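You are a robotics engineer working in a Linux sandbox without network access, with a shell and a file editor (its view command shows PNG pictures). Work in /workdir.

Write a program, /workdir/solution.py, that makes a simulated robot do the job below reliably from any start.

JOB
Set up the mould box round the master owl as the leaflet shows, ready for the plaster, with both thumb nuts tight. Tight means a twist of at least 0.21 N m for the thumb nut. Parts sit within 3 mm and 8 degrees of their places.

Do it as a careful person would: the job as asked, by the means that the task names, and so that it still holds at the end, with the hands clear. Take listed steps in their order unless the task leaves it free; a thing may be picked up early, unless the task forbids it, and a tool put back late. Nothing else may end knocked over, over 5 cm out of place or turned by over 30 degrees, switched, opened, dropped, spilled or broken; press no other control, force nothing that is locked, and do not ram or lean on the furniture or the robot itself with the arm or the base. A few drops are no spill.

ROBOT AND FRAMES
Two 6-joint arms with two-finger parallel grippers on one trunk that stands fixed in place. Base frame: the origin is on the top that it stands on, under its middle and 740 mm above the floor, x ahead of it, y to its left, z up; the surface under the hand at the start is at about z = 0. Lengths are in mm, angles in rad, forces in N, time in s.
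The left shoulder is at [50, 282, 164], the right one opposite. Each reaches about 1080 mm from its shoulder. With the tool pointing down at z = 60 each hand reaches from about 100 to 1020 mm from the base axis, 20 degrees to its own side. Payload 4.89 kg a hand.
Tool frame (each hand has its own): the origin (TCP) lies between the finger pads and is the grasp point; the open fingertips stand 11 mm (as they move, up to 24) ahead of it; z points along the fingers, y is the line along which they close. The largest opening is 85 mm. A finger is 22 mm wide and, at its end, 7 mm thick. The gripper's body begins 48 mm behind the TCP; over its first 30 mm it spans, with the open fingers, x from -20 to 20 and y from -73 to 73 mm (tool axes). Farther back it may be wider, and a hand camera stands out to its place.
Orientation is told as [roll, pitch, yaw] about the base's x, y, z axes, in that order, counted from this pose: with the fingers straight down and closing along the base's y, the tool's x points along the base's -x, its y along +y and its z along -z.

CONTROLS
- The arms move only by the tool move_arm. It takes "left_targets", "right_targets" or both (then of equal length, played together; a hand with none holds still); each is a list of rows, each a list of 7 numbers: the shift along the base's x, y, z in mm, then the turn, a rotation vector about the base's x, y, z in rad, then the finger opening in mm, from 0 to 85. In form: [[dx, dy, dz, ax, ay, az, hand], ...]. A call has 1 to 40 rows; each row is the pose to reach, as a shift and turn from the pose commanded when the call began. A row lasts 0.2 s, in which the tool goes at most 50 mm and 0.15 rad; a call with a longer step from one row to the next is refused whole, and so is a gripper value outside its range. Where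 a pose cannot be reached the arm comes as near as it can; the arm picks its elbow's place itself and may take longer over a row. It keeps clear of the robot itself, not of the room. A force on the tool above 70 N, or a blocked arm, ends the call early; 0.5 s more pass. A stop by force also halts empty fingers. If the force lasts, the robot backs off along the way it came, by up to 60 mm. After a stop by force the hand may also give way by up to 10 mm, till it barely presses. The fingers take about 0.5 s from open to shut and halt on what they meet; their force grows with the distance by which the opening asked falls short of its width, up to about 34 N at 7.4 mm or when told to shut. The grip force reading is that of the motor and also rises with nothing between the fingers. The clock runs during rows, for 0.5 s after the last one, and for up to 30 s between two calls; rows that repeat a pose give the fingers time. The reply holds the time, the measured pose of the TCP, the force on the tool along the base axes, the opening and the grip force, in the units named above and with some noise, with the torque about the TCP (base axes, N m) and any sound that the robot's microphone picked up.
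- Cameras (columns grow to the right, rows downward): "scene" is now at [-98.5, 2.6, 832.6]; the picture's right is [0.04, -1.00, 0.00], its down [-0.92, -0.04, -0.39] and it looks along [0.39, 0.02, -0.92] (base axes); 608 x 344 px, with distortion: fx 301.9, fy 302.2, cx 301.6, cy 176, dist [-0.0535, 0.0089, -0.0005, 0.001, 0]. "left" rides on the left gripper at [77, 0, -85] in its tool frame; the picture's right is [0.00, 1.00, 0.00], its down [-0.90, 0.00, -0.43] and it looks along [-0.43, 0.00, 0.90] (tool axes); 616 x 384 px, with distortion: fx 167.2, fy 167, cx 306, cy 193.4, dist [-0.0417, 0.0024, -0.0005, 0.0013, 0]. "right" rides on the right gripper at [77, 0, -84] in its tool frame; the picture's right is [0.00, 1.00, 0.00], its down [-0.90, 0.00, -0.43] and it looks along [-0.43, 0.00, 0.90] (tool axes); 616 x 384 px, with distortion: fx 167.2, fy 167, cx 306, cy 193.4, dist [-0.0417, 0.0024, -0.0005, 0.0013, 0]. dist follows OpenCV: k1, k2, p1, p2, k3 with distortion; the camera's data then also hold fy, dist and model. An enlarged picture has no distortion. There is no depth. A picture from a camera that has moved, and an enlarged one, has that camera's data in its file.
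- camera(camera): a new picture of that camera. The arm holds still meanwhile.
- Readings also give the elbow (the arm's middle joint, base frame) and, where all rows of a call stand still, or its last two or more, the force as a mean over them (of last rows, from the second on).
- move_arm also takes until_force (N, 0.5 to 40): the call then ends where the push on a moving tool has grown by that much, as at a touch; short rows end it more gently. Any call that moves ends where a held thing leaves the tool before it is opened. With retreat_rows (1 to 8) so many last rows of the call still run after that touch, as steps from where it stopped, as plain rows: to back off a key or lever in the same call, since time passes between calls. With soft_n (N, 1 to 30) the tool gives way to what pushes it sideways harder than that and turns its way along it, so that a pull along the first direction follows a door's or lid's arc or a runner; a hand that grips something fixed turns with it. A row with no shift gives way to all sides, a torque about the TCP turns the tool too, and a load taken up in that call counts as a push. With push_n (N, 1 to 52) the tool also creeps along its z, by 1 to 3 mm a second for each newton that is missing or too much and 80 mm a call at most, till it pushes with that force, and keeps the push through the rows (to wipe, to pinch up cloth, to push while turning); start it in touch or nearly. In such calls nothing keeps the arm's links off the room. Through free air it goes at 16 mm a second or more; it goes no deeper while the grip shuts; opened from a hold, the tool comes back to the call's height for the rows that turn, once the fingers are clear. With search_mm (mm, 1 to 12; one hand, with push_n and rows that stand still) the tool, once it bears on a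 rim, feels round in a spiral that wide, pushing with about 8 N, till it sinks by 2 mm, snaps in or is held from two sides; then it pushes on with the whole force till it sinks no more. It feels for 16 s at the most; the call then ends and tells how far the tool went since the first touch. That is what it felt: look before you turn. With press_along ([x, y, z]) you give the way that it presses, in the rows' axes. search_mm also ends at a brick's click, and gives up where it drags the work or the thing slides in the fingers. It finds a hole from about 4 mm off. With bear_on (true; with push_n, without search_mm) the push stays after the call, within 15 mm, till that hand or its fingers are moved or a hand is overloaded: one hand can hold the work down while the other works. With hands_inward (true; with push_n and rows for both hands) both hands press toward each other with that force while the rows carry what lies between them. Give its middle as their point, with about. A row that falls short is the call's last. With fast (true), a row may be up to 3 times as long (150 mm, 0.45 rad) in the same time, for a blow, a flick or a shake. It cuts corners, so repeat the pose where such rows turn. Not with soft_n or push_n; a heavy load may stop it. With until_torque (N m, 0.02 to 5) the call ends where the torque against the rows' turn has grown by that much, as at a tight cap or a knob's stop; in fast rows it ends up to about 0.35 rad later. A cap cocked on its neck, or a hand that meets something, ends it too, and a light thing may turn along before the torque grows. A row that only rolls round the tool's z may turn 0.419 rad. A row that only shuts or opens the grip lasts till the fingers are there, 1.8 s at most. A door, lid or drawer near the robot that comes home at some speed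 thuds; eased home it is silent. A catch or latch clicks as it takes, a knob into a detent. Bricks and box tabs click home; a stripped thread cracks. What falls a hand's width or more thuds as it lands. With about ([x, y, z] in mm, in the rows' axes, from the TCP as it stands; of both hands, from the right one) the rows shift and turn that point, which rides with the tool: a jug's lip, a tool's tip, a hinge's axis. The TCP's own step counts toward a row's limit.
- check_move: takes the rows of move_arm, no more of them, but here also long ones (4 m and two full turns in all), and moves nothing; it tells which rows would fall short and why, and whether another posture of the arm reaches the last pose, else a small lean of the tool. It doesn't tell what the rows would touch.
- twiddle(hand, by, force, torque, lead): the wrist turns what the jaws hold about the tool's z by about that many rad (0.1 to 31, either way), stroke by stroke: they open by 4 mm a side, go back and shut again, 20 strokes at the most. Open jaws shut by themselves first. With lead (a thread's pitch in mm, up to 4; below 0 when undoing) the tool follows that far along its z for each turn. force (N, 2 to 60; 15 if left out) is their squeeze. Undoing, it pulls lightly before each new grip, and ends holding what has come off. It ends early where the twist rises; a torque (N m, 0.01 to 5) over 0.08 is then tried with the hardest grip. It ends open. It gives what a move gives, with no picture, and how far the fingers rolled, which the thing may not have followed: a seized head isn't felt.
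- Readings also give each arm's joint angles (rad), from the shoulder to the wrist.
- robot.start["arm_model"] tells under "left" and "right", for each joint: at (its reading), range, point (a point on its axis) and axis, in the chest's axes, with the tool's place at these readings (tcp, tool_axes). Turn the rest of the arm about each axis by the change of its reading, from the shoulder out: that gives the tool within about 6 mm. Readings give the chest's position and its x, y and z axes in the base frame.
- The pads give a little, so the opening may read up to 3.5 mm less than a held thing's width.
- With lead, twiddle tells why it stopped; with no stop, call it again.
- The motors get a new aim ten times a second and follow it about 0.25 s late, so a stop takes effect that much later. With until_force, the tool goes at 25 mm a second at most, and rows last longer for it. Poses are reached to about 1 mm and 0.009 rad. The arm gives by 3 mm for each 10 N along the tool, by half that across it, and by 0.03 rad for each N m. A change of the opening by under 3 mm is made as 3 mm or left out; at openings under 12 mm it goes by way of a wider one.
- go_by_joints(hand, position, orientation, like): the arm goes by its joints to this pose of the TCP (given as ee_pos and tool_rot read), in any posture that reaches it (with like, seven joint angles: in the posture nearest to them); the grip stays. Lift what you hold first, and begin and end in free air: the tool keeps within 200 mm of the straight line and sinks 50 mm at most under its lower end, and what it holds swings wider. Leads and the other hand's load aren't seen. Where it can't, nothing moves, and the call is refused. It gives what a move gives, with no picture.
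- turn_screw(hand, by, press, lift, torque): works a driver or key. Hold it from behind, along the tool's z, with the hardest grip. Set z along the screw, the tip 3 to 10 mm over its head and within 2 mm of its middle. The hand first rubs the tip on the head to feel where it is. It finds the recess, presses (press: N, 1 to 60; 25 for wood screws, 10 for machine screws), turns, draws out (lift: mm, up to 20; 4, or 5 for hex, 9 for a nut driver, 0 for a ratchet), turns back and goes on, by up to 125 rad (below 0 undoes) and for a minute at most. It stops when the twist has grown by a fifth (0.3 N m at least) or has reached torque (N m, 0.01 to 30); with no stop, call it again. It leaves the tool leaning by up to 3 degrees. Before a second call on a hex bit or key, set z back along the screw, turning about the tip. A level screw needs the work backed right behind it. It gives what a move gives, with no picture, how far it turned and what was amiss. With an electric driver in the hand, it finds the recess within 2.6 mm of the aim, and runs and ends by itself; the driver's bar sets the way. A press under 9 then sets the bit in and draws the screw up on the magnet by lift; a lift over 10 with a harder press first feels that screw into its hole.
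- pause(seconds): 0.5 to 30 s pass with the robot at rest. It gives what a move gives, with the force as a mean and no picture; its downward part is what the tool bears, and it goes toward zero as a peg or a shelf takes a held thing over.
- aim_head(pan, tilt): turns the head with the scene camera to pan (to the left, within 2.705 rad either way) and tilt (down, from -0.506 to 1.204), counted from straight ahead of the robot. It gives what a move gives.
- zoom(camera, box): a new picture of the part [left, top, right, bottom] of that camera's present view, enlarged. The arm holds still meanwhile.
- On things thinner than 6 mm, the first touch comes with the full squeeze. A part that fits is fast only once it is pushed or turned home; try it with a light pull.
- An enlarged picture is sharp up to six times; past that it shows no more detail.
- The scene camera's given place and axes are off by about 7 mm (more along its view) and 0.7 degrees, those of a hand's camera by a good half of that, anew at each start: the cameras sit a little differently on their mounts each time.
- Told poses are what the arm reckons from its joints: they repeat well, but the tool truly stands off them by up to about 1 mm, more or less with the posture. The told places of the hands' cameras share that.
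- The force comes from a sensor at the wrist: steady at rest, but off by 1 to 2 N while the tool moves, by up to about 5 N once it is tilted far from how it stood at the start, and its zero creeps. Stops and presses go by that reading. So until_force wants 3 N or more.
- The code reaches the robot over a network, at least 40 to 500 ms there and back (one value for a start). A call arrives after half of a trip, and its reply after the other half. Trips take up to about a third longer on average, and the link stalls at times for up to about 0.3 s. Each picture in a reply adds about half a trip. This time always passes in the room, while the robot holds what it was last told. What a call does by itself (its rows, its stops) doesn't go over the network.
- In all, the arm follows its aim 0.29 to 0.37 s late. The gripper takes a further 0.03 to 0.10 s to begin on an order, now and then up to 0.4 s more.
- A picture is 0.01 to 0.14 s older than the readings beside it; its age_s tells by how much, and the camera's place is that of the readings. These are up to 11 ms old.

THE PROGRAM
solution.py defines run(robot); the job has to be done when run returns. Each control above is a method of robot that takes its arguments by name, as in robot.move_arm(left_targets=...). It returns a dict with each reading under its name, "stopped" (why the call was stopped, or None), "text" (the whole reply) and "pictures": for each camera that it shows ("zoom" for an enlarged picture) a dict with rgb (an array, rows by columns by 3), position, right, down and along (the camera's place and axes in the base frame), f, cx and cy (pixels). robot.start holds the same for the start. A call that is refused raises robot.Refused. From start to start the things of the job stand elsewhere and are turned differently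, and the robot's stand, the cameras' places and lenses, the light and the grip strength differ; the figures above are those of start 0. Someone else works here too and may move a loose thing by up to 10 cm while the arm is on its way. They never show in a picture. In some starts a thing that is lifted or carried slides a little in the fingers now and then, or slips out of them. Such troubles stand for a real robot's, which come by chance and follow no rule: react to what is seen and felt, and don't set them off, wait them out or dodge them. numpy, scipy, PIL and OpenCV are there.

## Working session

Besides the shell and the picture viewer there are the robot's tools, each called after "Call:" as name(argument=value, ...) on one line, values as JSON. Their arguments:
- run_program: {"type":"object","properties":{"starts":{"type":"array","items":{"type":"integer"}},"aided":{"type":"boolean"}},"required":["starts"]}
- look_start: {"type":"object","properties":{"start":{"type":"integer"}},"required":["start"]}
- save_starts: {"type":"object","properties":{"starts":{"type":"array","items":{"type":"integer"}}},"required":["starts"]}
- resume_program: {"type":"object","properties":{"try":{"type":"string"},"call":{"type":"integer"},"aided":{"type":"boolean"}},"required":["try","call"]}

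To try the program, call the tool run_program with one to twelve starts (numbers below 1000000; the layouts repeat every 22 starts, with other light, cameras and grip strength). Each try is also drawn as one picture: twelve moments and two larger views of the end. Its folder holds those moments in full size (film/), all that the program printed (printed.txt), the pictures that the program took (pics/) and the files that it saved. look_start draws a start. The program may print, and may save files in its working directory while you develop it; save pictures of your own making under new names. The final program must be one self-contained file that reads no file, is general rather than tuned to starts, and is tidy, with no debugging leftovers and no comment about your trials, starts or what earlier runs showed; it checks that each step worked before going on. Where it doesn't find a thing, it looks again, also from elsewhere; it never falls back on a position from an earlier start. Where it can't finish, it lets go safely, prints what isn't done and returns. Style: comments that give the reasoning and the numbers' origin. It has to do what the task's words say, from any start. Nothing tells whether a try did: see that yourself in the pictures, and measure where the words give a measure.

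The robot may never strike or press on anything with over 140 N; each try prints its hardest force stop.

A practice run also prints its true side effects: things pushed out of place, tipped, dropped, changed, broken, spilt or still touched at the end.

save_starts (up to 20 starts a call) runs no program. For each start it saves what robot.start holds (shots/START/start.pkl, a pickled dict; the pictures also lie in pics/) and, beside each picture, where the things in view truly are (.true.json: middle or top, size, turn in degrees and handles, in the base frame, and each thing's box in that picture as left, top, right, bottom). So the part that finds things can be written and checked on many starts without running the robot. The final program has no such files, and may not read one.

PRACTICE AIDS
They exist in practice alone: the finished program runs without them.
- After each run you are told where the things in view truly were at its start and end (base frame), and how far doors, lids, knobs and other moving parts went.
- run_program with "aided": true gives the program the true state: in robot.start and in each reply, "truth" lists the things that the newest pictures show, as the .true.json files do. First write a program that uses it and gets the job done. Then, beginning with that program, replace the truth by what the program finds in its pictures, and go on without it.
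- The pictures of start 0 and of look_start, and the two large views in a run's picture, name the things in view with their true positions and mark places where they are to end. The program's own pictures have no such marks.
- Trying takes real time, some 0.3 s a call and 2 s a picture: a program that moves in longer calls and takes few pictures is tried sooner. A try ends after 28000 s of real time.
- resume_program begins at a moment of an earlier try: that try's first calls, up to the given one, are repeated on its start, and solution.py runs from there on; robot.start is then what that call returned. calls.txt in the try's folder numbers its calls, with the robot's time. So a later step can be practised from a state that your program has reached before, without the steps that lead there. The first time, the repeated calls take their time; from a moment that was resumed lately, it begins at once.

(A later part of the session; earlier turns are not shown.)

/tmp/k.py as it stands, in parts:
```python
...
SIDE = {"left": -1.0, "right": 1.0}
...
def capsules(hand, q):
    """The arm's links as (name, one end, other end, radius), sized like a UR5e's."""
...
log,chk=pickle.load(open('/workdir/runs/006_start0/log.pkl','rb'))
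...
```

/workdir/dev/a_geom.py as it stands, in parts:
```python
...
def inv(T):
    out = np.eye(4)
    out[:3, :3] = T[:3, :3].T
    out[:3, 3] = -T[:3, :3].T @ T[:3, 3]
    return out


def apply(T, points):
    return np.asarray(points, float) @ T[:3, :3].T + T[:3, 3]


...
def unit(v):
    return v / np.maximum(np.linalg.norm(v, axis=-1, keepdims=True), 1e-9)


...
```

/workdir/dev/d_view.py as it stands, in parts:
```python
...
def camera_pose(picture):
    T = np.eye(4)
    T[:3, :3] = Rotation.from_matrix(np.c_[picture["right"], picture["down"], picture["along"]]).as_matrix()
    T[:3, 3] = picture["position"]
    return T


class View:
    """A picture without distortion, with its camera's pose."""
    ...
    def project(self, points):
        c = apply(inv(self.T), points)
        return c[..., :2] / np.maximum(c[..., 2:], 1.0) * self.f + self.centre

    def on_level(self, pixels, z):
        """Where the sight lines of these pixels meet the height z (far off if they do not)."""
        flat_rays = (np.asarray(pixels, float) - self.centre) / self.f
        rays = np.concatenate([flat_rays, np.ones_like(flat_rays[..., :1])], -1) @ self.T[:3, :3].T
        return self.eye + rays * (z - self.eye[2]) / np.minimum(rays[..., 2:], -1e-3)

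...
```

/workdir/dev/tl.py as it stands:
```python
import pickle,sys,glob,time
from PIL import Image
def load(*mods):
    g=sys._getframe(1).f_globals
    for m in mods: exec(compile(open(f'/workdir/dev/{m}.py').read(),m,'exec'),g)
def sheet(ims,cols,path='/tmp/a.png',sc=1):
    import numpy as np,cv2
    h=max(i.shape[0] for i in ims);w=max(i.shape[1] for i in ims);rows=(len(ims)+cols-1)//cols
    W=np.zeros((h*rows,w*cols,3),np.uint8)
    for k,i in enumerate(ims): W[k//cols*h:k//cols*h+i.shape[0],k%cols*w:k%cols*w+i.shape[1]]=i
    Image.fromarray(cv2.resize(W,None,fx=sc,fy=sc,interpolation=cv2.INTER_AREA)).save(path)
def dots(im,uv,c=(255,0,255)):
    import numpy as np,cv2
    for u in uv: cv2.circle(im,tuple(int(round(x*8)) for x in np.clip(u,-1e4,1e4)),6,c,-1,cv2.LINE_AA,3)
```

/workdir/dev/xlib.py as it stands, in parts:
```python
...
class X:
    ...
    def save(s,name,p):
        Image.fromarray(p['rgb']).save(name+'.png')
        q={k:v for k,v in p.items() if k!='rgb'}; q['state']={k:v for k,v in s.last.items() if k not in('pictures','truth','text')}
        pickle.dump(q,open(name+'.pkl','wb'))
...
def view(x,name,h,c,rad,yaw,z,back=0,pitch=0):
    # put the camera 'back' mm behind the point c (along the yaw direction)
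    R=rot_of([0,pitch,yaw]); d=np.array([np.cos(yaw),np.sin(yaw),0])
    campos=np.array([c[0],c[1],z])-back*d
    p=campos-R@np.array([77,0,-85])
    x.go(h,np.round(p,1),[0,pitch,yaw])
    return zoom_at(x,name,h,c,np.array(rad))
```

Call:
run_program(starts=[0,1,2,3,4,5,6,7,8,9,10,11], aided=true)

```text
start 0: the program ran to its end; ended at 3 s after 11 calls; force stops 0; side effects: none; picture: runs/007_start0/film.png
truly, at the start (base frame, mm): mould base middle [301.0, 74.0, 57.0], turned -94.0 degrees; long mould board middle [295.0, 342.0, 41.0], turned -115.0 degrees; short mould board middle [212.0, 380.0, 37.0], turned -115.0 degrees; long mould board middle [337.0, 322.0, 41.0], turned -115.0 degrees; short mould board middle [253.0, 361.0, 37.0], turned -115.0 degrees; clay bed half middle [216.0, -210.0, 8.0], turned -83.0 degrees; clay bed half middle [285.0, -185.0, 8.0], turned -89.0 degrees; master owl middle [355.0, -113.0, 19.0], turned 82.0 degrees; pouring plug middle [445.0, 65.0, 13.0], turned 127.0 degrees; register stud middle [40.0, -158.0, 12.0], turned -24.0 degrees; register stud middle [502.0, -321.0, 12.0], turned -68.0 degrees; register stud middle [376.0, -366.0, 12.0], turned 93.0 degrees; register stud middle [467.0, -50.0, 12.0], turned -55.0 degrees; clamp claw middle [112.0, -291.0, 9.0], turned 42.0 degrees; clamp claw middle [77.0, -210.0, 9.0], turned -37.0 degrees; thumb nut middle [98.0, 123.0, 9.0], turned -179.0 degrees
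truly, at the end (base frame, mm): mould base middle [301.0, 74.0, 57.0], turned -94.0 degrees; long mould board middle [295.0, 342.0, 41.0], turned -115.0 degrees; short mould board middle [212.0, 380.0, 37.0], turned -115.0 degrees; long mould board middle [337.0, 322.0, 41.0], turned -115.0 degrees; short mould board middle [253.0, 361.0, 37.0], turned -115.0 degrees; clay bed half middle [216.0, -210.0, 8.0], turned -83.0 degrees; clay bed half middle [285.0, -185.0, 8.0], turned -89.0 degrees; master owl middle [355.0, -113.0, 19.0], turned 82.0 degrees; pouring plug middle [445.0, 65.0, 13.0], turned 127.0 degrees; register stud middle [40.0, -158.0, 12.0], turned -24.0 degrees; register stud middle [502.0, -321.0, 12.0], turned -68.0 degrees; register stud middle [376.0, -366.0, 12.0], turned 93.0 degrees; register stud middle [467.0, -50.0, 12.0], turned -55.0 degrees; clamp claw middle [112.0, -291.0, 9.0], turned 42.0 degrees; clamp claw middle [77.0, -210.0, 9.0], turned -37.0 degrees; thumb nut middle [98.0, 123.0, 9.0], turned -179.0 degrees
[[563.02133296 308.59617543]
 [ 24.38182193 308.47166621]
 [481.34449695  43.96758506]
 [111.09030008  43.91086421]]

start 1: the program ran to its end; ended at 4 s after 11 calls; force stops 0; side effects: none; picture: runs/007_start1/film.png
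truly, at the start (base frame, mm): mould base middle [253.0, 99.0, 57.0], turned -85.0 degrees; long mould board middle [327.0, 341.0, 41.0], turned -74.0 degrees; short mould board middle [239.0, 315.0, 37.0], turned -74.0 degrees; long mould board middle [372.0, 353.0, 41.0], turned -74.0 degrees; short mould board middle [283.0, 328.0, 37.0], turned -74.0 degrees; clay bed half middle [110.0, -84.0, 8.0], turned 14.0 degrees; clay bed half middle [116.0, -242.0, 8.0], turned 36.0 degrees; master owl middle [389.0, 139.0, 19.0], turned 80.0 degrees; pouring plug middle [116.0, 10.0, 13.0], turned -150.0 degrees; register stud middle [217.0, -213.0, 12.0], turned 127.0 degrees; register stud middle [246.0, -399.0, 12.0], turned 30.0 degrees; register stud middle [405.0, -13.0, 12.0], turned 44.0 degrees; clamp claw middle [334.0, -255.0, 9.0], turned -110.0 degrees; clamp claw middle [300.0, -349.0, 9.0], turned -99.0 degrees; thumb nut middle [104.0, 216.0, 9.0], turned -66.0 degrees; thumb nut middle [34.0, 171.0, 9.0], turned 21.0 degrees
truly, at the end (base frame, mm): mould base middle [253.0, 99.0, 57.0], turned -85.0 degrees; long mould board middle [327.0, 341.0, 41.0], turned -74.0 degrees; short mould board middle [239.0, 315.0, 37.0], turned -74.0 degrees; long mould board middle [372.0, 353.0, 41.0], turned -74.0 degrees; short mould board middle [283.0, 328.0, 37.0], turned -74.0 degrees; clay bed half middle [110.0, -84.0, 8.0], turned 14.0 degrees; clay bed half middle [116.0, -242.0, 8.0], turned 36.0 degrees; master owl middle [389.0, 139.0, 19.0], turned 80.0 degrees; pouring plug middle [116.0, 10.0, 13.0], turned -150.0 degrees; register stud middle [217.0, -213.0, 12.0], turned 127.0 degrees; register stud middle [246.0, -399.0, 12.0], turned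 30.0 degrees; register stud middle [249.0, -173.0, 12.0], turned 10.0 degrees; register stud middle [405.0, -13.0, 12.0], turned 44.0 degrees; clamp claw middle [334.0, -255.0, 9.0], turned -110.0 degrees; clamp claw middle [300.0, -349.0, 9.0], turned -99.0 degrees; thumb nut middle [104.0, 216.0, 9.0], turned -66.0 degrees
[[547.9975601  301.04266659]
 [ 40.44622348 300.43958189]
 [471.24321251  51.54475832]
 [122.26781635  51.25674538]]

start 2: the program ran to its end; ended at 5 s after 11 calls; force stops 0; side effects: none; picture: runs/007_start2/film.png
truly, at the start (base frame, mm): mould base middle [312.0, -56.0, 57.0], turned -106.0 degrees; long mould board middle [300.0, 219.0, 41.0], turned -75.0 degrees; short mould board middle [211.0, 195.0, 37.0], turned -75.0 degrees; long mould board middle [344.0, 231.0, 41.0], turned -75.0 degrees; short mould board middle [255.0, 207.0, 37.0], turned -75.0 degrees; clay bed half middle [247.0, -370.0, 8.0], turned -179.0 degrees; clay bed half middle [38.0, -216.0, 8.0], turned 67.0 degrees; master owl middle [362.0, -250.0, 19.0], turned -90.0 degrees; pouring plug middle [343.0, -551.0, 13.0], turned -39.0 degrees; register stud middle [281.0, -283.0, 12.0], turned 160.0 degrees; register stud middle [325.0, -424.0, 12.0], turned -20.0 degrees; register stud middle [544.0, -415.0, 12.0], turned 170.0 degrees; clamp claw middle [376.0, -372.0, 9.0], turned -149.0 degrees; clamp claw middle [395.0, -464.0, 9.0], turned -92.0 degrees; thumb nut middle [415.0, 142.0, 9.0], turned -109.0 degrees; thumb nut middle [215.0, 324.0, 9.0], turned -31.0 degrees
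truly, at the end (base frame, mm): mould base middle [312.0, -56.0, 57.0], turned -106.0 degrees; long mould board middle [300.0, 219.0, 41.0], turned -75.0 degrees; short mould board middle [211.0, 195.0, 37.0], turned -75.0 degrees; long mould board middle [344.0, 231.0, 41.0], turned -75.0 degrees; short mould board middle [255.0, 207.0, 37.0], turned -75.0 degrees; clay bed half middle [247.0, -370.0, 8.0], turned -179.0 degrees; clay bed half middle [38.0, -216.0, 8.0], turned 67.0 degrees; master owl middle [362.0, -250.0, 19.0], turned -90.0 degrees; pouring plug middle [343.0, -551.0, 13.0], turned -39.0 degrees; register stud middle [281.0, -283.0, 12.0], turned 160.0 degrees; register stud middle [325.0, -424.0, 12.0], turned -20.0 degrees; register stud middle [544.0, -415.0, 12.0], turned 170.0 degrees; clamp claw middle [376.0, -372.0, 9.0], turned -149.0 degrees; clamp claw middle [395.0, -464.0, 9.0], turned -92.0 degrees; thumb nut middle [415.0, 142.0, 9.0], turned -109.0 degrees; thumb nut middle [215.0, 324.0, 9.0], turned -31.0 degrees
[[537.23269348 295.57263792]
 [ 51.20080758 296.72880921]
 [462.87522777  57.29854044]
 [129.31792853  57.84926472]]

start 3: the program ran to its end; ended at 4 s after 11 calls; force stops 0; side effects: none; picture: runs/007_start3/film.png
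truly, at the start (base frame, mm): mould base middle [340.0, 30.0, 57.0], turned -87.0 degrees; long mould board middle [321.0, 330.0, 41.0], turned -70.0 degrees; short mould board middle [235.0, 298.0, 37.0], turned -70.0 degrees; long mould board middle [364.0, 346.0, 41.0], turned -70.0 degrees; short mould board middle [278.0, 314.0, 37.0], turned -70.0 degrees; clay bed half middle [117.0, -96.0, 8.0], turned -80.0 degrees; clay bed half middle [283.0, -200.0, 8.0], turned -79.0 degrees; master owl middle [363.0, -187.0, 19.0], turned -77.0 degrees; pouring plug middle [205.0, -210.0, 13.0], turned 123.0 degrees; register stud middle [212.0, -56.0, 12.0], turned 43.0 degrees; register stud middle [221.0, -260.0, 12.0], turned 94.0 degrees; register stud middle [381.0, -407.0, 12.0], turned 175.0 degrees; register stud middle [364.0, -310.0, 12.0], turned 152.0 degrees; clamp claw middle [488.0, -342.0, 9.0], turned 49.0 degrees; clamp claw middle [238.0, -319.0, 9.0], turned 92.0 degrees; thumb nut middle [195.0, 163.0, 9.0], turned 110.0 degrees
truly, at the end (base frame, mm): mould base middle [340.0, 30.0, 57.0], turned -87.0 degrees; long mould board middle [321.0, 330.0, 41.0], turned -70.0 degrees; short mould board middle [235.0, 298.0, 37.0], turned -70.0 degrees; long mould board middle [364.0, 346.0, 41.0], turned -70.0 degrees; short mould board middle [278.0, 314.0, 37.0], turned -70.0 degrees; clay bed half middle [117.0, -96.0, 8.0], turned -80.0 degrees; clay bed half middle [283.0, -200.0, 8.0], turned -79.0 degrees; master owl middle [363.0, -187.0, 19.0], turned -77.0 degrees; pouring plug middle [205.0, -210.0, 13.0], turned 123.0 degrees; register stud middle [212.0, -56.0, 12.0], turned 43.0 degrees; register stud middle [221.0, -260.0,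 12.0], turned 94.0 degrees; register stud middle [381.0, -407.0, 12.0], turned 175.0 degrees; register stud middle [364.0, -310.0, 12.0], turned 152.0 degrees; clamp claw middle [488.0, -342.0, 9.0], turned 49.0 degrees; clamp claw middle [238.0, -319.0, 9.0], turned 92.0 degrees; thumb nut middle [195.0, 163.0, 9.0], turned 110.0 degrees
[[525.60549912 289.83068171]
 [ 64.01841003 289.83068171]
 [455.44556763  63.1840052 ]
 [138.43045857  63.1840052 ]]

start 4: the program ran to its end; ended at 2 s after 11 calls; force stops 0; side effects: none; picture: runs/007_start4/film.png
truly, at the start (base frame, mm): mould base middle [271.0, 27.0, 57.0], turned -84.0 degrees; long mould board middle [269.0, 279.0, 41.0], turned -65.0 degrees; short mould board middle [186.0, 240.0, 37.0], turned -65.0 degrees; long mould board middle [311.0, 298.0, 41.0], turned -65.0 degrees; short mould board middle [228.0, 259.0, 37.0], turned -65.0 degrees; clay bed half middle [95.0, -136.0, 8.0], turned -38.0 degrees; clay bed half middle [232.0, -296.0, 8.0], turned -99.0 degrees; master owl middle [292.0, -161.0, 19.0], turned -108.0 degrees; pouring plug middle [311.0, -304.0, 13.0], turned -91.0 degrees; register stud middle [466.0, -289.0, 12.0], turned 25.0 degrees; register stud middle [362.0, -128.0, 12.0], turned -143.0 degrees; register stud middle [212.0, -163.0, 12.0], turned -89.0 degrees; register stud middle [567.0, -253.0, 12.0], turned -155.0 degrees; clamp claw middle [231.0, -453.0, 9.0], turned -170.0 degrees; thumb nut middle [86.0, 63.0, 9.0], turned 47.0 degrees; thumb nut middle [-12.0, 237.0, 9.0], turned -18.0 degrees
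truly, at the end (base frame, mm): mould base middle [271.0, 27.0, 57.0], turned -84.0 degrees; long mould board middle [269.0, 279.0, 41.0], turned -65.0 degrees; short mould board middle [186.0, 240.0, 37.0], turned -65.0 degrees; long mould board middle [311.0, 298.0, 41.0], turned -65.0 degrees; short mould board middle [228.0, 259.0, 37.0], turned -65.0 degrees; clay bed half middle [95.0, -136.0, 8.0], turned -38.0 degrees; clay bed half middle [232.0, -296.0, 8.0], turned -99.0 degrees; master owl middle [292.0, -161.0, 19.0], turned -108.0 degrees; pouring plug middle [311.0, -304.0, 13.0], turned -91.0 degrees; register stud middle [466.0, -289.0, 12.0], turned 25.0 degrees; register stud middle [362.0, -128.0, 12.0], turned -143.0 degrees; register stud middle [212.0, -163.0, 12.0], turned -89.0 degrees; register stud middle [567.0, -253.0, 12.0], turned -155.0 degrees; clamp claw middle [231.0, -453.0, 9.0], turned -170.0 degrees; thumb nut middle [86.0, 63.0, 9.0], turned 47.0 degrees; thumb nut middle [-12.0, 237.0, 9.0], turned -18.0 degrees
[[560.7847282  307.94085368]
 [ 26.48211461 308.39687742]
 [479.25562727  45.82565543]
 [112.66946099  46.04002792]]

start 5: the program ran to its end; ended at 3 s after 11 calls; force stops 0; side effects: none; picture: runs/007_start5/film.png
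truly, at the start (base frame, mm): mould base middle [359.0, -1.0, 57.0], turned -67.0 degrees; long mould board middle [440.0, 308.0, 41.0], turned -68.0 degrees; short mould board middle [354.0, 273.0, 37.0], turned -68.0 degrees; long mould board middle [482.0, 325.0, 41.0], turned -68.0 degrees; short mould board middle [397.0, 291.0, 37.0], turned -68.0 degrees; clay bed half middle [21.0, -153.0, 8.0], turned 149.0 degrees; clay bed half middle [143.0, -19.0, 8.0], turned -99.0 degrees; master owl middle [266.0, -226.0, 19.0], turned 16.0 degrees; pouring plug middle [201.0, -350.0, 13.0], turned -139.0 degrees; register stud middle [255.0, -361.0, 12.0], turned -179.0 degrees; register stud middle [521.0, -323.0, 12.0], turned -86.0 degrees; register stud middle [349.0, -304.0, 12.0], turned 119.0 degrees; register stud middle [511.0, -248.0, 12.0], turned 36.0 degrees; clamp claw middle [-6.0, -261.0, 9.0], turned -54.0 degrees; clamp claw middle [350.0, -386.0, 9.0], turned 119.0 degrees; thumb nut middle [74.0, 53.0, 9.0], turned -111.0 degrees
truly, at the end (base frame, mm): mould base middle [359.0, -1.0, 57.0], turned -67.0 degrees; long mould board middle [440.0, 308.0, 41.0], turned -68.0 degrees; short mould board middle [354.0, 273.0, 37.0], turned -68.0 degrees; long mould board middle [482.0, 325.0, 41.0], turned -68.0 degrees; short mould board middle [397.0, 291.0, 37.0], turned -68.0 degrees; clay bed half middle [21.0, -153.0, 8.0], turned 149.0 degrees; clay bed half middle [143.0, -19.0, 8.0], turned -99.0 degrees; master owl middle [266.0, -226.0, 19.0], turned 16.0 degrees; pouring plug middle [201.0, -350.0, 13.0], turned -139.0 degrees; register stud middle [255.0, -361.0, 12.0], turned -179.0 degrees; register stud middle [521.0, -323.0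, 12.0], turned -86.0 degrees; register stud middle [349.0, -304.0, 12.0], turned 119.0 degrees; register stud middle [511.0, -248.0, 12.0], turned 36.0 degrees; clamp claw middle [-6.0, -261.0, 9.0], turned -54.0 degrees; clamp claw middle [350.0, -386.0, 9.0], turned 119.0 degrees; thumb nut middle [74.0, 53.0, 9.0], turned -111.0 degrees
[[542.46669624 298.14920586]
 [ 45.80485955 299.02151808]
 [466.65963015  54.52458022]
 [125.63069507  54.94045563]]

start 6: the program ran to its end; ended at 2 s after 11 calls; force stops 0; side effects: none; picture: runs/007_start6/film.png
truly, at the start (base frame, mm): mould base middle [331.0, -37.0, 57.0], turned -96.0 degrees; long mould board middle [349.0, 227.0, 41.0], turned -76.0 degrees; short mould board middle [259.0, 205.0, 37.0], turned -76.0 degrees; long mould board middle [393.0, 237.0, 41.0], turned -76.0 degrees; short mould board middle [304.0, 216.0, 37.0], turned -76.0 degrees; clay bed half middle [192.0, -488.0, 8.0], turned -107.0 degrees; clay bed half middle [253.0, -298.0, 8.0], turned -93.0 degrees; master owl middle [170.0, -92.0, 19.0], turned 59.0 degrees; register stud middle [571.0, -429.0, 12.0], turned 39.0 degrees; register stud middle [455.0, -27.0, 12.0], turned -47.0 degrees; register stud middle [468.0, -88.0, 12.0], turned -59.0 degrees; clamp claw middle [333.0, -280.0, 9.0], turned 48.0 degrees; clamp claw middle [341.0, -468.0, 9.0], turned -109.0 degrees; thumb nut middle [197.0, 143.0, 9.0], turned 11.0 degrees; thumb nut middle [458.0, 147.0, 9.0], turned -72.0 degrees; mould leaflet middle [624.0, -42.0, 133.0], turned -92.0 degrees
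truly, at the end (base frame, mm): mould base middle [331.0, -37.0, 57.0], turned -96.0 degrees; long mould board middle [349.0, 227.0, 41.0], turned -76.0 degrees; short mould board middle [259.0, 205.0, 37.0], turned -76.0 degrees; long mould board middle [393.0, 237.0, 41.0], turned -76.0 degrees; short mould board middle [304.0, 216.0, 37.0], turned -76.0 degrees; clay bed half middle [192.0, -488.0, 8.0], turned -107.0 degrees; clay bed half middle [253.0, -298.0, 8.0], turned -93.0 degrees; master owl middle [170.0, -92.0, 19.0], turned 59.0 degrees; pouring plug middle [148.0, -318.0, 13.0], turned -3.0 degrees; register stud middle [571.0, -429.0, 12.0], turned 39.0 degrees; register stud middle [455.0, -27.0, 12.0], turned -47.0 degrees; register stud middle [468.0, -88.0, 12.0], turned -59.0 degrees; clamp claw middle [333.0, -280.0, 9.0], turned 48.0 degrees; clamp claw middle [341.0, -468.0, 9.0], turned -109.0 degrees; thumb nut middle [197.0, 143.0, 9.0], turned 11.0 degrees; thumb nut middle [458.0, 147.0, 9.0], turned -72.0 degrees
[[517.71386928 286.3226556 ]
 [ 72.46570933 286.11656524]
 [449.92290845  67.75093585]
 [144.49948024  67.65730886]]

start 7: the program ran to its end; ended at 4 s after 11 calls; force stops 0; side effects: none; picture: runs/007_start7/film.png
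truly, at the start (base frame, mm): mould base middle [151.0, 96.0, 57.0], turned 91.0 degrees; long mould board middle [413.0, 276.0, 41.0], turned -80.0 degrees; short mould board middle [322.0, 260.0, 37.0], turned -80.0 degrees; long mould board middle [458.0, 284.0, 41.0], turned -80.0 degrees; short mould board middle [367.0, 268.0, 37.0], turned -80.0 degrees; clay bed half middle [67.0, -132.0, 8.0], turned 110.0 degrees; clay bed half middle [347.0, -196.0, 8.0], turned -123.0 degrees; master owl middle [434.0, 30.0, 19.0], turned 133.0 degrees; pouring plug middle [326.0, 3.0, 13.0], turned 146.0 degrees; register stud middle [455.0, -66.0, 12.0], turned 123.0 degrees; register stud middle [258.0, -309.0, 12.0], turned 164.0 degrees; register stud middle [386.0, -43.0, 12.0], turned -89.0 degrees; clamp claw middle [89.0, -279.0, 9.0], turned -148.0 degrees; clamp claw middle [505.0, -372.0, 9.0], turned -100.0 degrees; mould leaflet middle [610.0, 86.0, 133.0], turned -88.0 degrees; stud block middle [442.0, -195.0, 8.0], turned -90.0 degrees
truly, at the end (base frame, mm): mould base middle [151.0, 96.0, 57.0], turned 91.0 degrees; long mould board middle [413.0, 276.0, 41.0], turned -80.0 degrees; short mould board middle [322.0, 260.0, 37.0], turned -80.0 degrees; long mould board middle [458.0, 284.0, 41.0], turned -80.0 degrees; short mould board middle [367.0, 268.0, 37.0], turned -80.0 degrees; clay bed half middle [67.0, -132.0, 8.0], turned 110.0 degrees; clay bed half middle [347.0, -196.0, 8.0], turned -123.0 degrees; master owl middle [434.0, 30.0, 19.0], turned 133.0 degrees; pouring plug middle [326.0, 3.0, 13.0], turned 146.0 degrees; register stud middle [455.0, -66.0, 12.0], turned 123.0 degrees; register stud middle [386.0, -43.0, 12.0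], turned -89.0 degrees; clamp claw middle [89.0, -279.0, 9.0], turned -148.0 degrees; clamp claw middle [505.0, -372.0, 9.0], turned -100.0 degrees; mould leaflet middle [610.0, 86.0, 133.0], turned -88.0 degrees; stud block middle [442.0, -195.0, 8.0], turned -90.0 degrees; board rack middle [390.0, 272.0, 9.0], turned -80.0 degrees
[[533.65766766 294.29278844]
 [ 55.97058705 292.98626225]
 [461.54936719  59.33481116]
 [133.31028574  58.7210924 ]]

start 8: the program ran to its end; ended at 7 s after 11 calls; force stops 0; side effects: none; picture: runs/007_start8/film.png
truly, at the start (base frame, mm): mould base middle [306.0, -55.0, 57.0], turned -90.0 degrees; long mould board middle [389.0, 222.0, 41.0], turned -91.0 degrees; short mould board middle [297.0, 224.0, 37.0], turned -91.0 degrees; long mould board middle [435.0, 221.0, 41.0], turned -91.0 degrees; short mould board middle [343.0, 223.0, 37.0], turned -91.0 degrees; clay bed half middle [275.0, -285.0, 8.0], turned -99.0 degrees; clay bed half middle [75.0, -187.0, 8.0], turned 160.0 degrees; master owl middle [347.0, -422.0, 19.0], turned -176.0 degrees; register stud middle [430.0, -134.0, 12.0], turned -157.0 degrees; register stud middle [416.0, -3.0, 12.0], turned -93.0 degrees; register stud middle [614.0, -251.0, 12.0], turned -12.0 degrees; clamp claw middle [142.0, -3.0, 9.0], turned -135.0 degrees; thumb nut middle [98.0, 64.0, 9.0], turned 102.0 degrees; thumb nut middle [92.0, 195.0, 9.0], turned 137.0 degrees; mould leaflet middle [594.0, 84.0, 133.0], turned -95.0 degrees; board rack middle [366.0, 222.0, 9.0], turned -91.0 degrees
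truly, at the end (base frame, mm): mould base middle [306.0, -55.0, 57.0], turned -90.0 degrees; long mould board middle [389.0, 222.0, 41.0], turned -91.0 degrees; short mould board middle [297.0, 224.0, 37.0], turned -91.0 degrees; long mould board middle [435.0, 221.0, 41.0], turned -91.0 degrees; short mould board middle [343.0, 223.0, 37.0], turned -91.0 degrees; clay bed half middle [275.0, -285.0, 8.0], turned -99.0 degrees; clay bed half middle [75.0, -187.0, 8.0], turned 160.0 degrees; master owl middle [347.0, -422.0, 19.0], turned -176.0 degrees; register stud middle [430.0, -134.0, 12.0], turned -157.0 degrees; register stud middle [416.0, -3.0, 12.0], turned -93.0 degrees; register stud middle [614.0, -251.0, 12.0], turned -12.0 degrees; clamp claw middle [142.0, -3.0, 9.0], turned -135.0 degrees; thumb nut middle [98.0, 64.0, 9.0], turned 102.0 degrees; thumb nut middle [92.0, 195.0, 9.0], turned 137.0 degrees; mould leaflet middle [594.0, 84.0, 133.0], turned -95.0 degrees; board rack middle [366.0, 222.0, 9.0], turned -91.0 degrees
[[553.17181651 303.71717617]
 [ 34.48141092 304.50829839]
 [473.99308179  49.28920123]
 [117.93637089  49.66884519]]

start 9: the program ran to its end; ended at 5 s after 11 calls; force stops 0; side effects: none; picture: runs/007_start9/film.png
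truly, at the start (base frame, mm): mould base middle [321.0, -32.0, 57.0], turned -91.0 degrees; long mould board middle [432.0, 251.0, 41.0], turned -95.0 degrees; short mould board middle [341.0, 258.0, 37.0], turned -95.0 degrees; long mould board middle [478.0, 247.0, 41.0], turned -95.0 degrees; short mould board middle [387.0, 255.0, 37.0], turned -95.0 degrees; clay bed half middle [93.0, -211.0, 8.0], turned -11.0 degrees; clay bed half middle [326.0, -303.0, 8.0], turned 17.0 degrees; master owl middle [496.0, -468.0, 19.0], turned 89.0 degrees; pouring plug middle [16.0, -286.0, 13.0], turned -84.0 degrees; register stud middle [484.0, -29.0, 12.0], turned 25.0 degrees; register stud middle [379.0, -374.0, 12.0], turned 116.0 degrees; register stud middle [369.0, -529.0, 12.0], turned -129.0 degrees; register stud middle [293.0, -391.0, 12.0], turned -165.0 degrees; clamp claw middle [186.0, -54.0, 9.0], turned 59.0 degrees; thumb nut middle [146.0, 92.0, 9.0], turned -75.0 degrees; thumb nut middle [110.0, 216.0, 9.0], turned -12.0 degrees
truly, at the end (base frame, mm): mould base middle [321.0, -32.0, 57.0], turned -91.0 degrees; long mould board middle [432.0, 251.0, 41.0], turned -95.0 degrees; short mould board middle [341.0, 258.0, 37.0], turned -95.0 degrees; long mould board middle [478.0, 247.0, 41.0], turned -95.0 degrees; short mould board middle [387.0, 255.0, 37.0], turned -95.0 degrees; clay bed half middle [93.0, -211.0, 8.0], turned -11.0 degrees; clay bed half middle [326.0, -303.0, 8.0], turned 17.0 degrees; master owl middle [496.0, -468.0, 19.0], turned 89.0 degrees; pouring plug middle [16.0, -286.0, 13.0], turned -84.0 degrees; register stud middle [484.0, -29.0, 12.0], turned 25.0 degrees; register stud middle [379.0, -374.0, 12.0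], turned 116.0 degrees; register stud middle [369.0, -529.0, 12.0], turned -129.0 degrees; register stud middle [293.0, -391.0, 12.0], turned -165.0 degrees; clamp claw middle [186.0, -54.0, 9.0], turned 59.0 degrees; thumb nut middle [146.0, 92.0, 9.0], turned -75.0 degrees; thumb nut middle [110.0, 216.0, 9.0], turned -12.0 degrees
[[570.18799202 313.01958645]
 [ 16.96231061 312.48956669]
 [486.11029187  41.34113967]
 [106.47712744  41.08593346]]

start 10: the program ran to its end; ended at 3 s after 11 calls; force stops 0; side effects: none; picture: runs/007_start10/film.png
truly, at the start (base frame, mm): mould base middle [330.0, -29.0, 57.0], turned -82.0 degrees; long mould board middle [368.0, 230.0, 41.0], turned -106.0 degrees; short mould board middle [280.0, 256.0, 37.0], turned -106.0 degrees; long mould board middle [412.0, 217.0, 41.0], turned -106.0 degrees; short mould board middle [324.0, 243.0, 37.0], turned -106.0 degrees; clay bed half middle [116.0, -226.0, 8.0], turned -178.0 degrees; clay bed half middle [268.0, -298.0, 8.0], turned -84.0 degrees; master owl middle [370.0, -239.0, 19.0], turned 91.0 degrees; pouring plug middle [185.0, -108.0, 13.0], turned 126.0 degrees; register stud middle [459.0, -159.0, 12.0], turned 127.0 degrees; register stud middle [332.0, -370.0, 12.0], turned 0.0 degrees; register stud middle [339.0, -339.0, 12.0], turned 79.0 degrees; clamp claw middle [373.0, -449.0, 9.0], turned -26.0 degrees; thumb nut middle [221.0, 327.0, 9.0], turned 90.0 degrees; thumb nut middle [143.0, 217.0, 9.0], turned 0.0 degrees; mould leaflet middle [604.0, -121.0, 133.0], turned -90.0 degrees
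truly, at the end (base frame, mm): mould base middle [330.0, -29.0, 57.0], turned -82.0 degrees; long mould board middle [368.0, 230.0, 41.0], turned -106.0 degrees; short mould board middle [280.0, 256.0, 37.0], turned -106.0 degrees; long mould board middle [412.0, 217.0, 41.0], turned -106.0 degrees; short mould board middle [324.0, 243.0, 37.0], turned -106.0 degrees; clay bed half middle [116.0, -226.0, 8.0], turned -178.0 degrees; clay bed half middle [268.0, -298.0, 8.0], turned -84.0 degrees; master owl middle [370.0, -239.0, 19.0], turned 91.0 degrees; pouring plug middle [185.0, -108.0, 13.0], turned 126.0 degrees; register stud middle [459.0, -159.0, 12.0], turned 127.0 degrees; register stud middle [332.0, -370.0, 12.0], turned 0.0 degrees; register stud middle [339.0, -339.0, 12.0], turned 79.0 degrees; clamp claw middle [373.0, -449.0, 9.0], turned -26.0 degrees; thumb nut middle [221.0, 327.0, 9.0], turned 90.0 degrees; thumb nut middle [143.0, 217.0, 9.0], turned 0.0 degrees; mould leaflet middle [604.0, -121.0, 133.0], turned -90.0 degrees
[[566.86269527 310.63877178]
 [ 19.87840786 311.51492138]
 [483.38904733  42.32515034]
 [107.85292231  42.73147137]]

start 11: the program ran to its end; ended at 4 s after 11 calls; force stops 0; side effects: none; picture: runs/007_start11/film.png
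truly, at the start (base frame, mm): mould base middle [208.0, 81.0, 57.0], turned 175.0 degrees; long mould board middle [409.0, 298.0, 41.0], turned -91.0 degrees; short mould board middle [317.0, 300.0, 37.0], turned -91.0 degrees; long mould board middle [455.0, 297.0, 41.0], turned -91.0 degrees; short mould board middle [363.0, 299.0, 37.0], turned -91.0 degrees; clay bed half middle [93.0, -268.0, 8.0], turned 85.0 degrees; clay bed half middle [308.0, -126.0, 8.0], turned -87.0 degrees; master owl middle [540.0, -173.0, 19.0], turned -180.0 degrees; pouring plug middle [227.0, -347.0, 13.0], turned -161.0 degrees; register stud middle [395.0, -12.0, 12.0], turned -135.0 degrees; register stud middle [487.0, -25.0, 12.0], turned 114.0 degrees; register stud middle [313.0, -295.0, 12.0], turned 45.0 degrees; clamp claw middle [237.0, -252.0, 9.0], turned 32.0 degrees; clamp claw middle [67.0, -90.0, 9.0], turned -166.0 degrees; thumb nut middle [464.0, 149.0, 9.0], turned -111.0 degrees; thumb nut middle [240.0, 303.0, 9.0], turned -2.0 degrees
truly, at the end (base frame, mm): mould base middle [208.0, 81.0, 57.0], turned 175.0 degrees; long mould board middle [409.0, 298.0, 41.0], turned -91.0 degrees; short mould board middle [317.0, 300.0, 37.0], turned -91.0 degrees; long mould board middle [455.0, 297.0, 41.0], turned -91.0 degrees; short mould board middle [363.0, 299.0, 37.0], turned -91.0 degrees; clay bed half middle [93.0, -268.0, 8.0], turned 85.0 degrees; clay bed half middle [308.0, -126.0, 8.0], turned -87.0 degrees; master owl middle [540.0, -173.0, 19.0], turned -180.0 degrees; pouring plug middle [227.0, -347.0, 13.0], turned -161.0 degrees; register stud middle [395.0, -12.0, 12.0], turned -135.0 degrees; register stud middle [487.0, -25.0, 12.0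], turned 114.0 degrees; register stud middle [313.0, -295.0, 12.0], turned 45.0 degrees; clamp claw middle [237.0, -252.0, 9.0], turned 32.0 degrees; clamp claw middle [67.0, -90.0, 9.0], turned -166.0 degrees; thumb nut middle [464.0, 149.0, 9.0], turned -111.0 degrees; thumb nut middle [240.0, 303.0, 9.0], turned -2.0 degrees
[[525.08363682 289.94704136]
 [ 64.80193258 289.3996488 ]
 [455.22011299  63.84234149]
 [139.25345586  63.58151271]]
```

```bash
cd /workdir/dev; cat > s1.py <<'EOF'
from tl import *
load('a_geom','b_arm','c_shapes','d_view')
def stitch(tiles, wide, magnify=3.2):
    T=camera_pose(wide); f=wide['f']*magnify
    warps=[]
    for t in tiles:
        K=np.array([[t['f'],0,t['cx']],[0,t['f'],t['cy']],[0,0,1]])
        H=np.diag([f,f,1.0])@T[:3,:3].T@camera_pose(t)[:3,:3]@np.linalg.inv(K)
        warps.append(H)
    h,w=tiles[0]['rgb'].shape[:2]
    cs=np.vstack([cv2.perspectiveTransform(np.array([[(0,0),(t['rgb'].shape[1],0),(0,t['rgb'].shape[0]),t['rgb'].shape[1::-1]]],float),H)[0] for H,t in zip(warps,tiles)])
    lo,hi=cs.min(0),cs.max(0)
    size=tuple((hi-lo).astype(int))
    out=np.zeros((size[1],size[0],3),np.uint8)
    for H,t in zip(warps,tiles):
        H=np.array([[1,0,-lo[0]],[0,1,-lo[1]],[0,0,1]])@H
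        cv2.warpPerspective(t['rgb'],H,size,out,cv2.INTER_LINEAR,cv2.BORDER_TRANSPARENT)
    return View(out,T,f,-lo,'scene')
if __name__=='__main__':
    S=pickle.load(open('../runs/007_start0/survey.pkl','rb'))
    for z in S['zooms'][:4]: print(z['rgb'].shape,z['f'],z['cx'],z['cy'],z['along'],list(z))
    print(S['truth'][0]); print(S['reply'].keys())
    for s in range(12):
        S=pickle.load(open(f'../runs/007_start{s}/survey.pkl','rb'))
        v=stitch(S['zooms'],S['wide']);print(s,v.rgb.shape,v.f,v.eye,v.faintest_edge)
        Image.fromarray(v.rgb).save(f'/tmp/mos{s}.png')
EOF
python s1.py
```

```text
(346, 608, 3) 942.9 915.2 458.8 [ 3.895e-01  1.000e-04 -9.210e-01] ['position', 'right', 'down', 'along', 'f', 'cx', 'cy', 'age_s', 'rgb']
(346, 608, 3) 952.2 917.7 170.6 [ 3.895e-01  1.000e-04 -9.210e-01] ['position', 'right', 'down', 'along', 'f', 'cx', 'cy', 'age_s', 'rgb']
(346, 608, 3) 941.6 914.8 -115.5 [ 3.895e-01  1.000e-04 -9.210e-01] ['position', 'right', 'down', 'along', 'f', 'cx', 'cy', 'age_s', 'rgb']
(346, 608, 3) 999.4 331.9 467.3 [ 3.895e-01  1.000e-04 -9.210e-01] ['position', 'right', 'down', 'along', 'f', 'cx', 'cy', 'age_s', 'rgb']
{'name': 'mould base', 'centre': [301.0, 74.0, 57.0], 'size': [240.0, 156.0, 114.0], 'yaw': -94.0, 'tilt': 0, 'foot_top_z': [0.0, 114.0]}
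dict_keys(['stopped', 'text', 'time', 'left_ee_pos', 'left_tool_rot', 'left_force', 'left_ft_torque', 'left_grip_width', 'left_gripper_force', 'left_joint angles', 'left_elbow', 'right_ee_pos', 'right_tool_rot', 'right_force', 'right_ft_torque', 'right_grip_width', 'right_gripper_force', 'right_joint angles', 'right_elbow', 'chest position', 'chest axes', 'head pan, tilt', 'truth'])
0 (943, 1816, 3) 966.0799999999999 [-98.7  -0.  832.4] 5.0
1 (890, 1708, 3) 910.4000000000001 [-98.8   0.  832.3] 5.0
2 (851, 1638, 3) 871.04 [-9.860e+01 -2.000e-01  8.325e+02] 5.682546
3 (806, 1554, 3) 827.5200000000001 [-98.7   0.  832.4] 5.0
4 (936, 1799, 3) 957.44 [-9.860e+01 -1.000e-01  8.325e+02] 5.0
5 (873, 1675, 3) 890.24 [-9.860e+01 -1.000e-01  8.324e+02] 5.0
6 (780, 1500, 3) 797.7600000000001 [-98.5  -0.  832.5] 5.0
7 (841, 1611, 3) 856.64 [-9.870e+01  1.000e-01  8.324e+02] 5.0
8 (910, 1749, 3) 929.6 [-9.860e+01 -1.000e-01  8.324e+02] 5.0
9 (972, 1867, 3) 991.3600000000001 [-9.860e+01  1.000e-01  8.324e+02] 5.778418
10 (960, 1844, 3) 980.48 [-9.860e+01 -1.000e-01  8.325e+02] 5.0
11 (807, 1554, 3) 824.96 [-9.860e+01  1.000e-01  8.324e+02] 5.0
```

View /tmp/mos6.png

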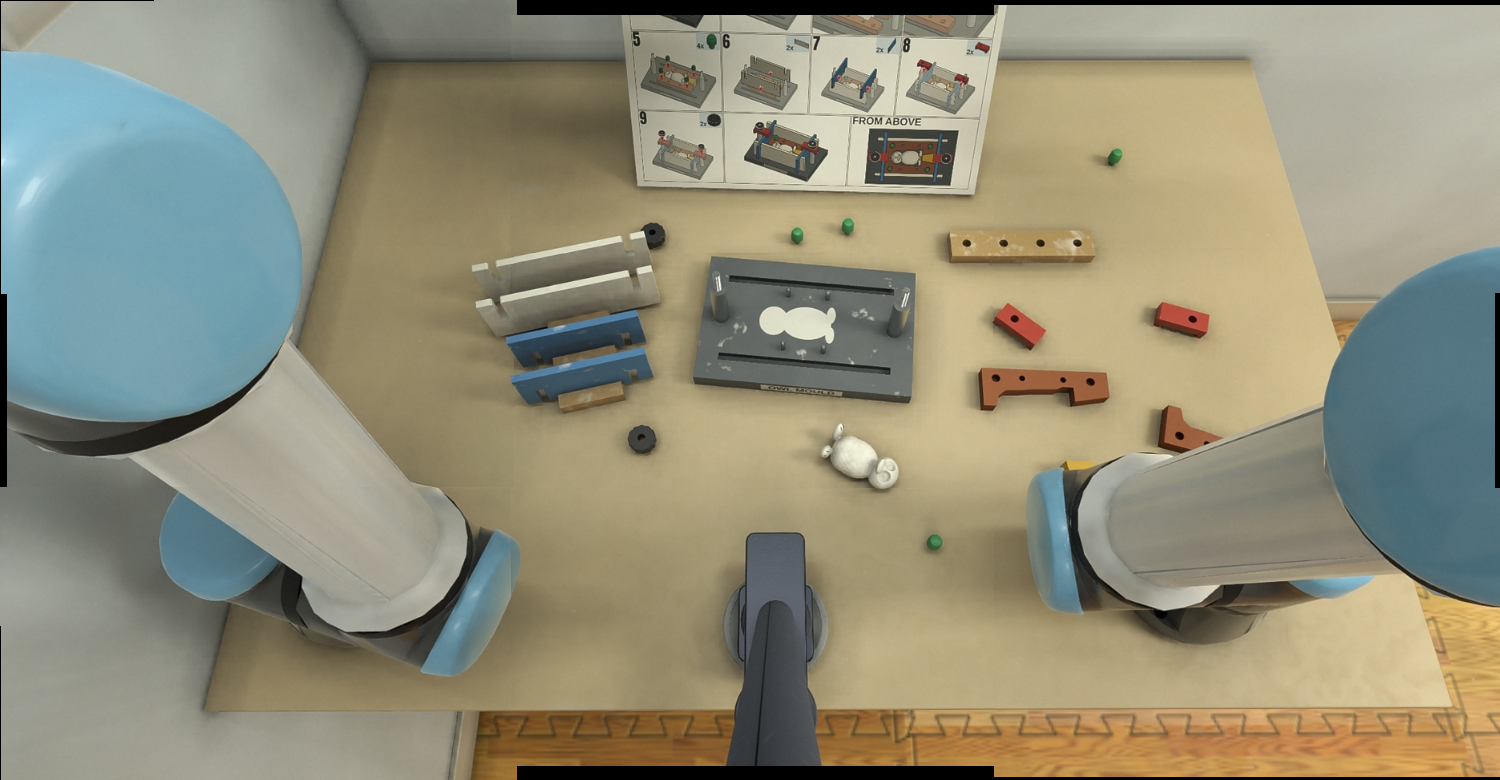

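```bash
cd /workdir/dev; python -c "
from tl import *
import numpy as np,cv2
ims=[cv2.resize(np.array(Image.open(f'/tmp/mos{s}.png')),(660,343),interpolation=cv2.INTER_AREA) for s in range(12)]
sheet(ims,3)"
```

```text
(no output)
```

View /tmp/a.png

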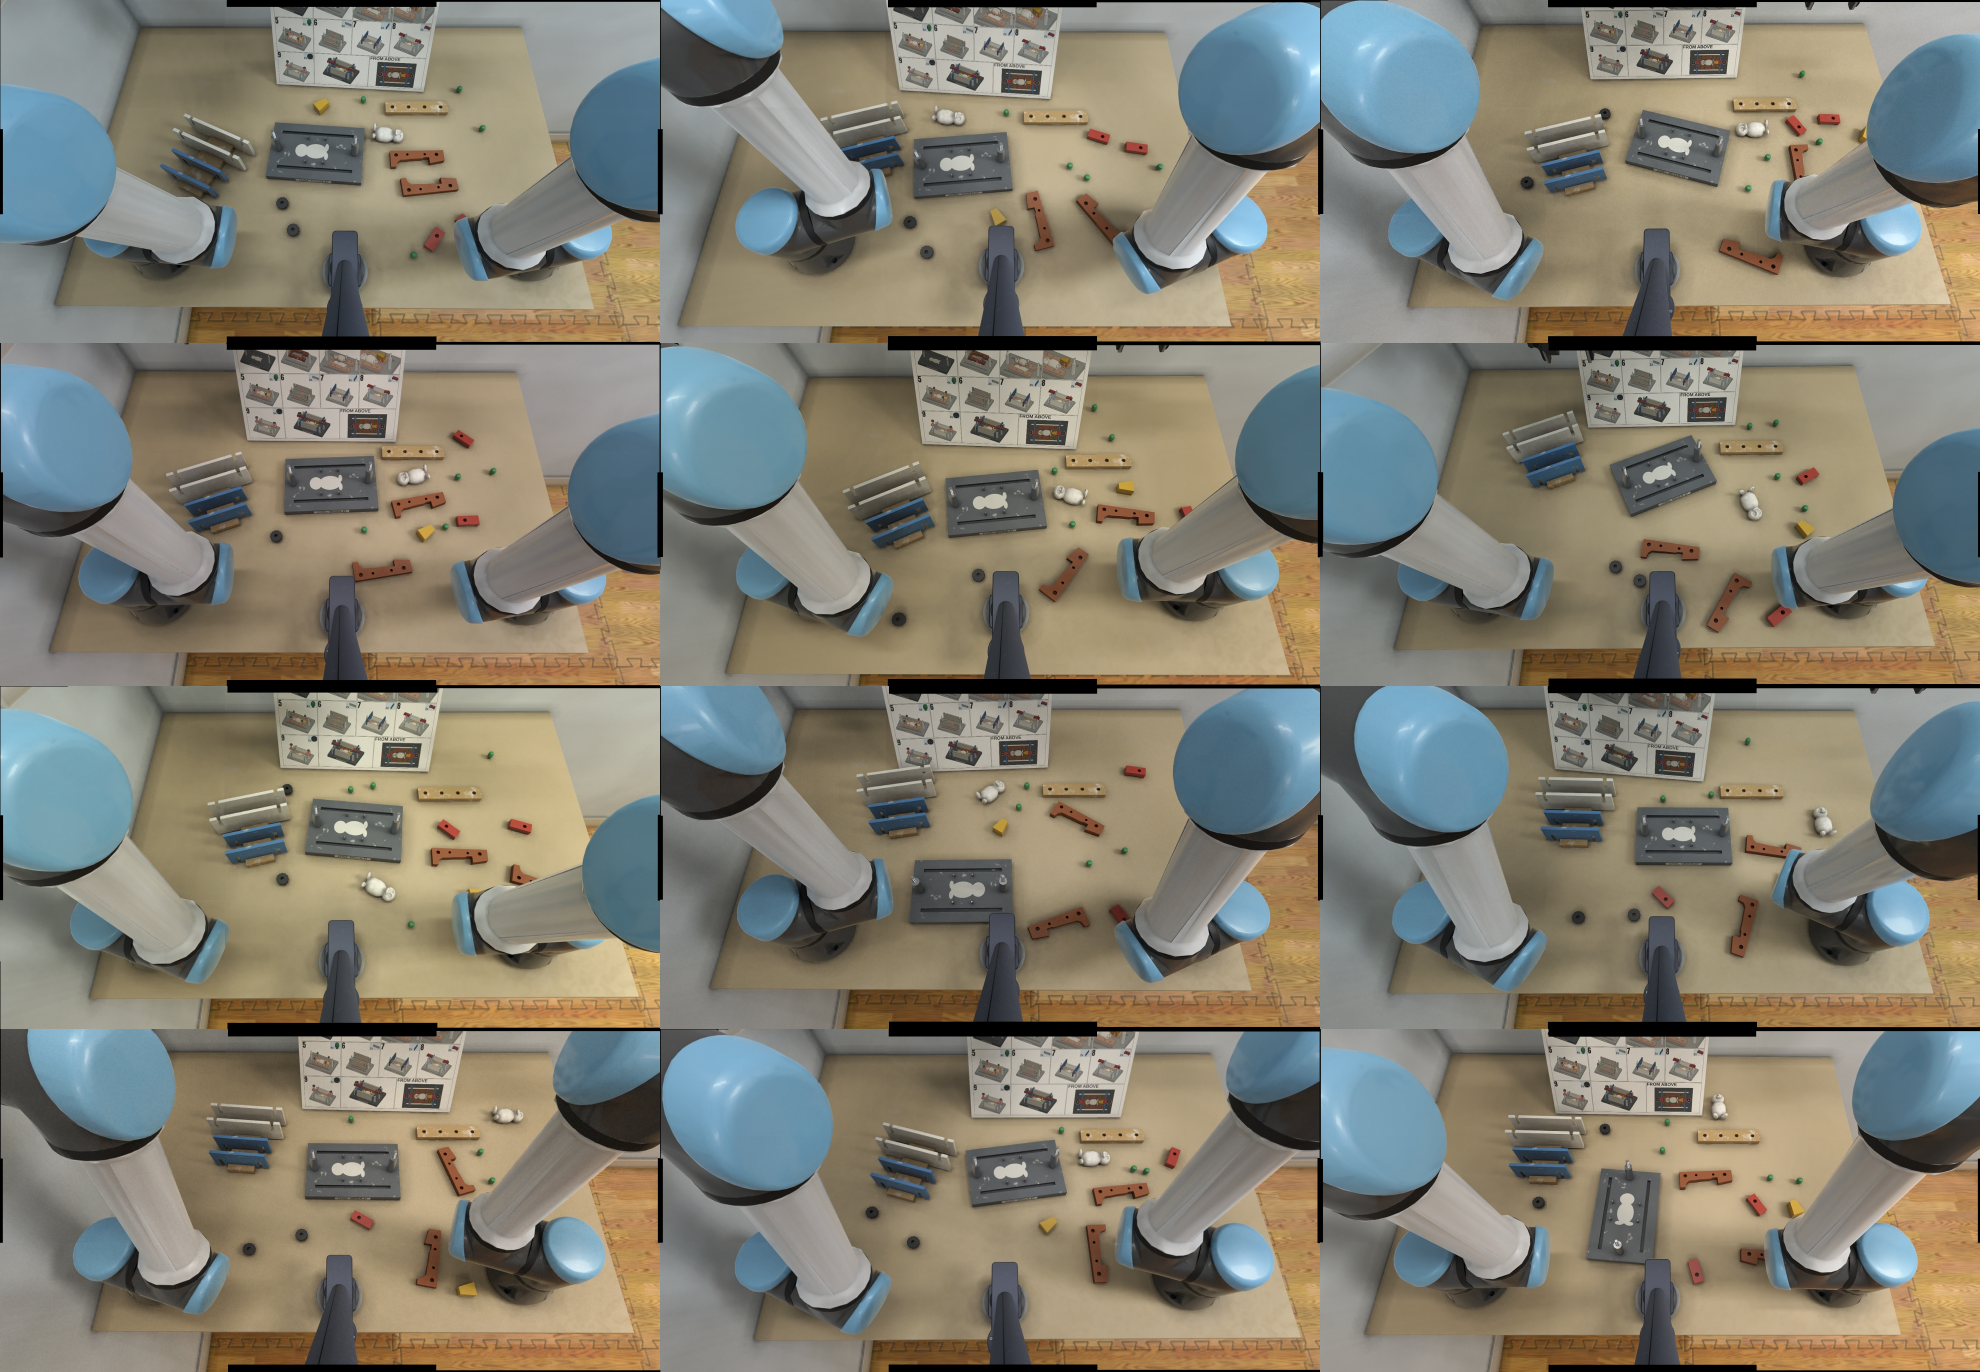

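```bash
cd /workdir/dev; cat > s2.py <<'EOF'
from s1 import *
def arm_mask(view,hand,q,grow=18):
    m=np.zeros(view.rgb.shape[:2],np.uint8)
    for name,a,b,r in capsules(hand,q):
        for s in np.linspace(0,1,12):
            p=a[0]+s*(b[0]-a[0]); c=apply(inv(view.T),p)
            if c[2]<60: continue
            pts=p+(r+grow)*unit(np.random.RandomState(0).randn(200,3))
            cv2.fillConvexPoly(m,cv2.convexHull(view.project(pts).astype(np.int32)),1)
    return m>0
ims=[]
for s in range(12):
    S=pickle.load(open(f'../runs/007_start{s}/survey.pkl','rb'))
    v=stitch(S['zooms'],S['wide'])
    h,w=v.rgb.shape[:2]
    P=v.on_level(np.stack(np.meshgrid(np.arange(w),np.arange(h)),-1),0)
    known=(P[...,0]>-40)&(P[...,0]<700)&(P[...,1]>-480)&(P[...,1]<480)&~((P[...,0]>470)&(np.abs(P[...,1])<330))&~((P[...,0]<110)&(np.abs(P[...,1])<60))
    for hand in SIDE: known&=~arm_mask(v,hand,np.delete(S['reply'][hand+'_joint angles'],2))
    L=np.log(v.smooth+4); t=np.stack([L[...,0]-L[...,1],L[...,1]-L[...,2]],-1)
    c=np.array([.08,.22])
    for r in(.2,.1,.06):
        near=known&(np.linalg.norm(t-c,axis=2)<r); c=np.median(t[near],0)
    print(s,c.round(3),np.percentile(t[near]-c,[1,99],axis=0).round(3).ravel(),np.percentile(L[...,1][near],[1,50,99]).round(2))
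    t=t-c
    g=np.linalg.norm(cv2.Sobel(v.smooth,-1,1,0),axis=2)+np.linalg.norm(cv2.Sobel(v.smooth,-1,0,1),axis=2)
    k=known&(g<90)
    im=np.full((400,400,3),255,np.uint8)
    for x in np.arange(-1.5,1.6,.25):
        p=int(200+x*140);cv2.line(im,(p,0),(p,400),(225,)*3 if x else(150,)*3);cv2.line(im,(0,p),(400,p),(225,)*3 if x else(150,)*3)
    u=np.clip((200+t[k]*[140,-140]).astype(int),0,399); im[u[:,1],u[:,0]]=v.rgb[k]
    ims.append(im)
sheet(ims,4)
EOF
python s2.py
```

```text
0 [0.055 0.193] [-0.015 -0.038  0.02   0.033] [4.22 4.96 5.16]
1 [0.081 0.207] [-0.015 -0.033  0.022  0.035] [4.46 5.02 5.21]
2 [0.089 0.223] [-0.018 -0.038  0.027  0.036] [4.45 5.01 5.23]
3 [0.121 0.208] [-0.018 -0.037  0.023  0.032] [4.41 4.95 5.12]
4 [0.103 0.258] [-0.016 -0.036  0.018  0.034] [4.34 4.94 5.13]
5 [0.077 0.223] [-0.012 -0.031  0.022  0.027] [4.46 4.94 5.13]
6 [0.085 0.274] [-0.016 -0.031  0.02   0.033] [4.59 5.07 5.26]
7 [0.099 0.223] [-0.015 -0.029  0.025  0.036] [4.35 4.93 5.11]
8 [0.077 0.219] [-0.016 -0.038  0.022  0.028] [4.43 4.9  5.14]
9 [0.122 0.251] [-0.02  -0.036  0.031  0.041] [4.41 4.98 5.19]
10 [0.104 0.217] [-0.014 -0.039  0.022  0.032] [4.27 4.97 5.16]
11 [0.116 0.23 ] [-0.01  -0.033  0.023  0.036] [4.46 5.03 5.22]
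```

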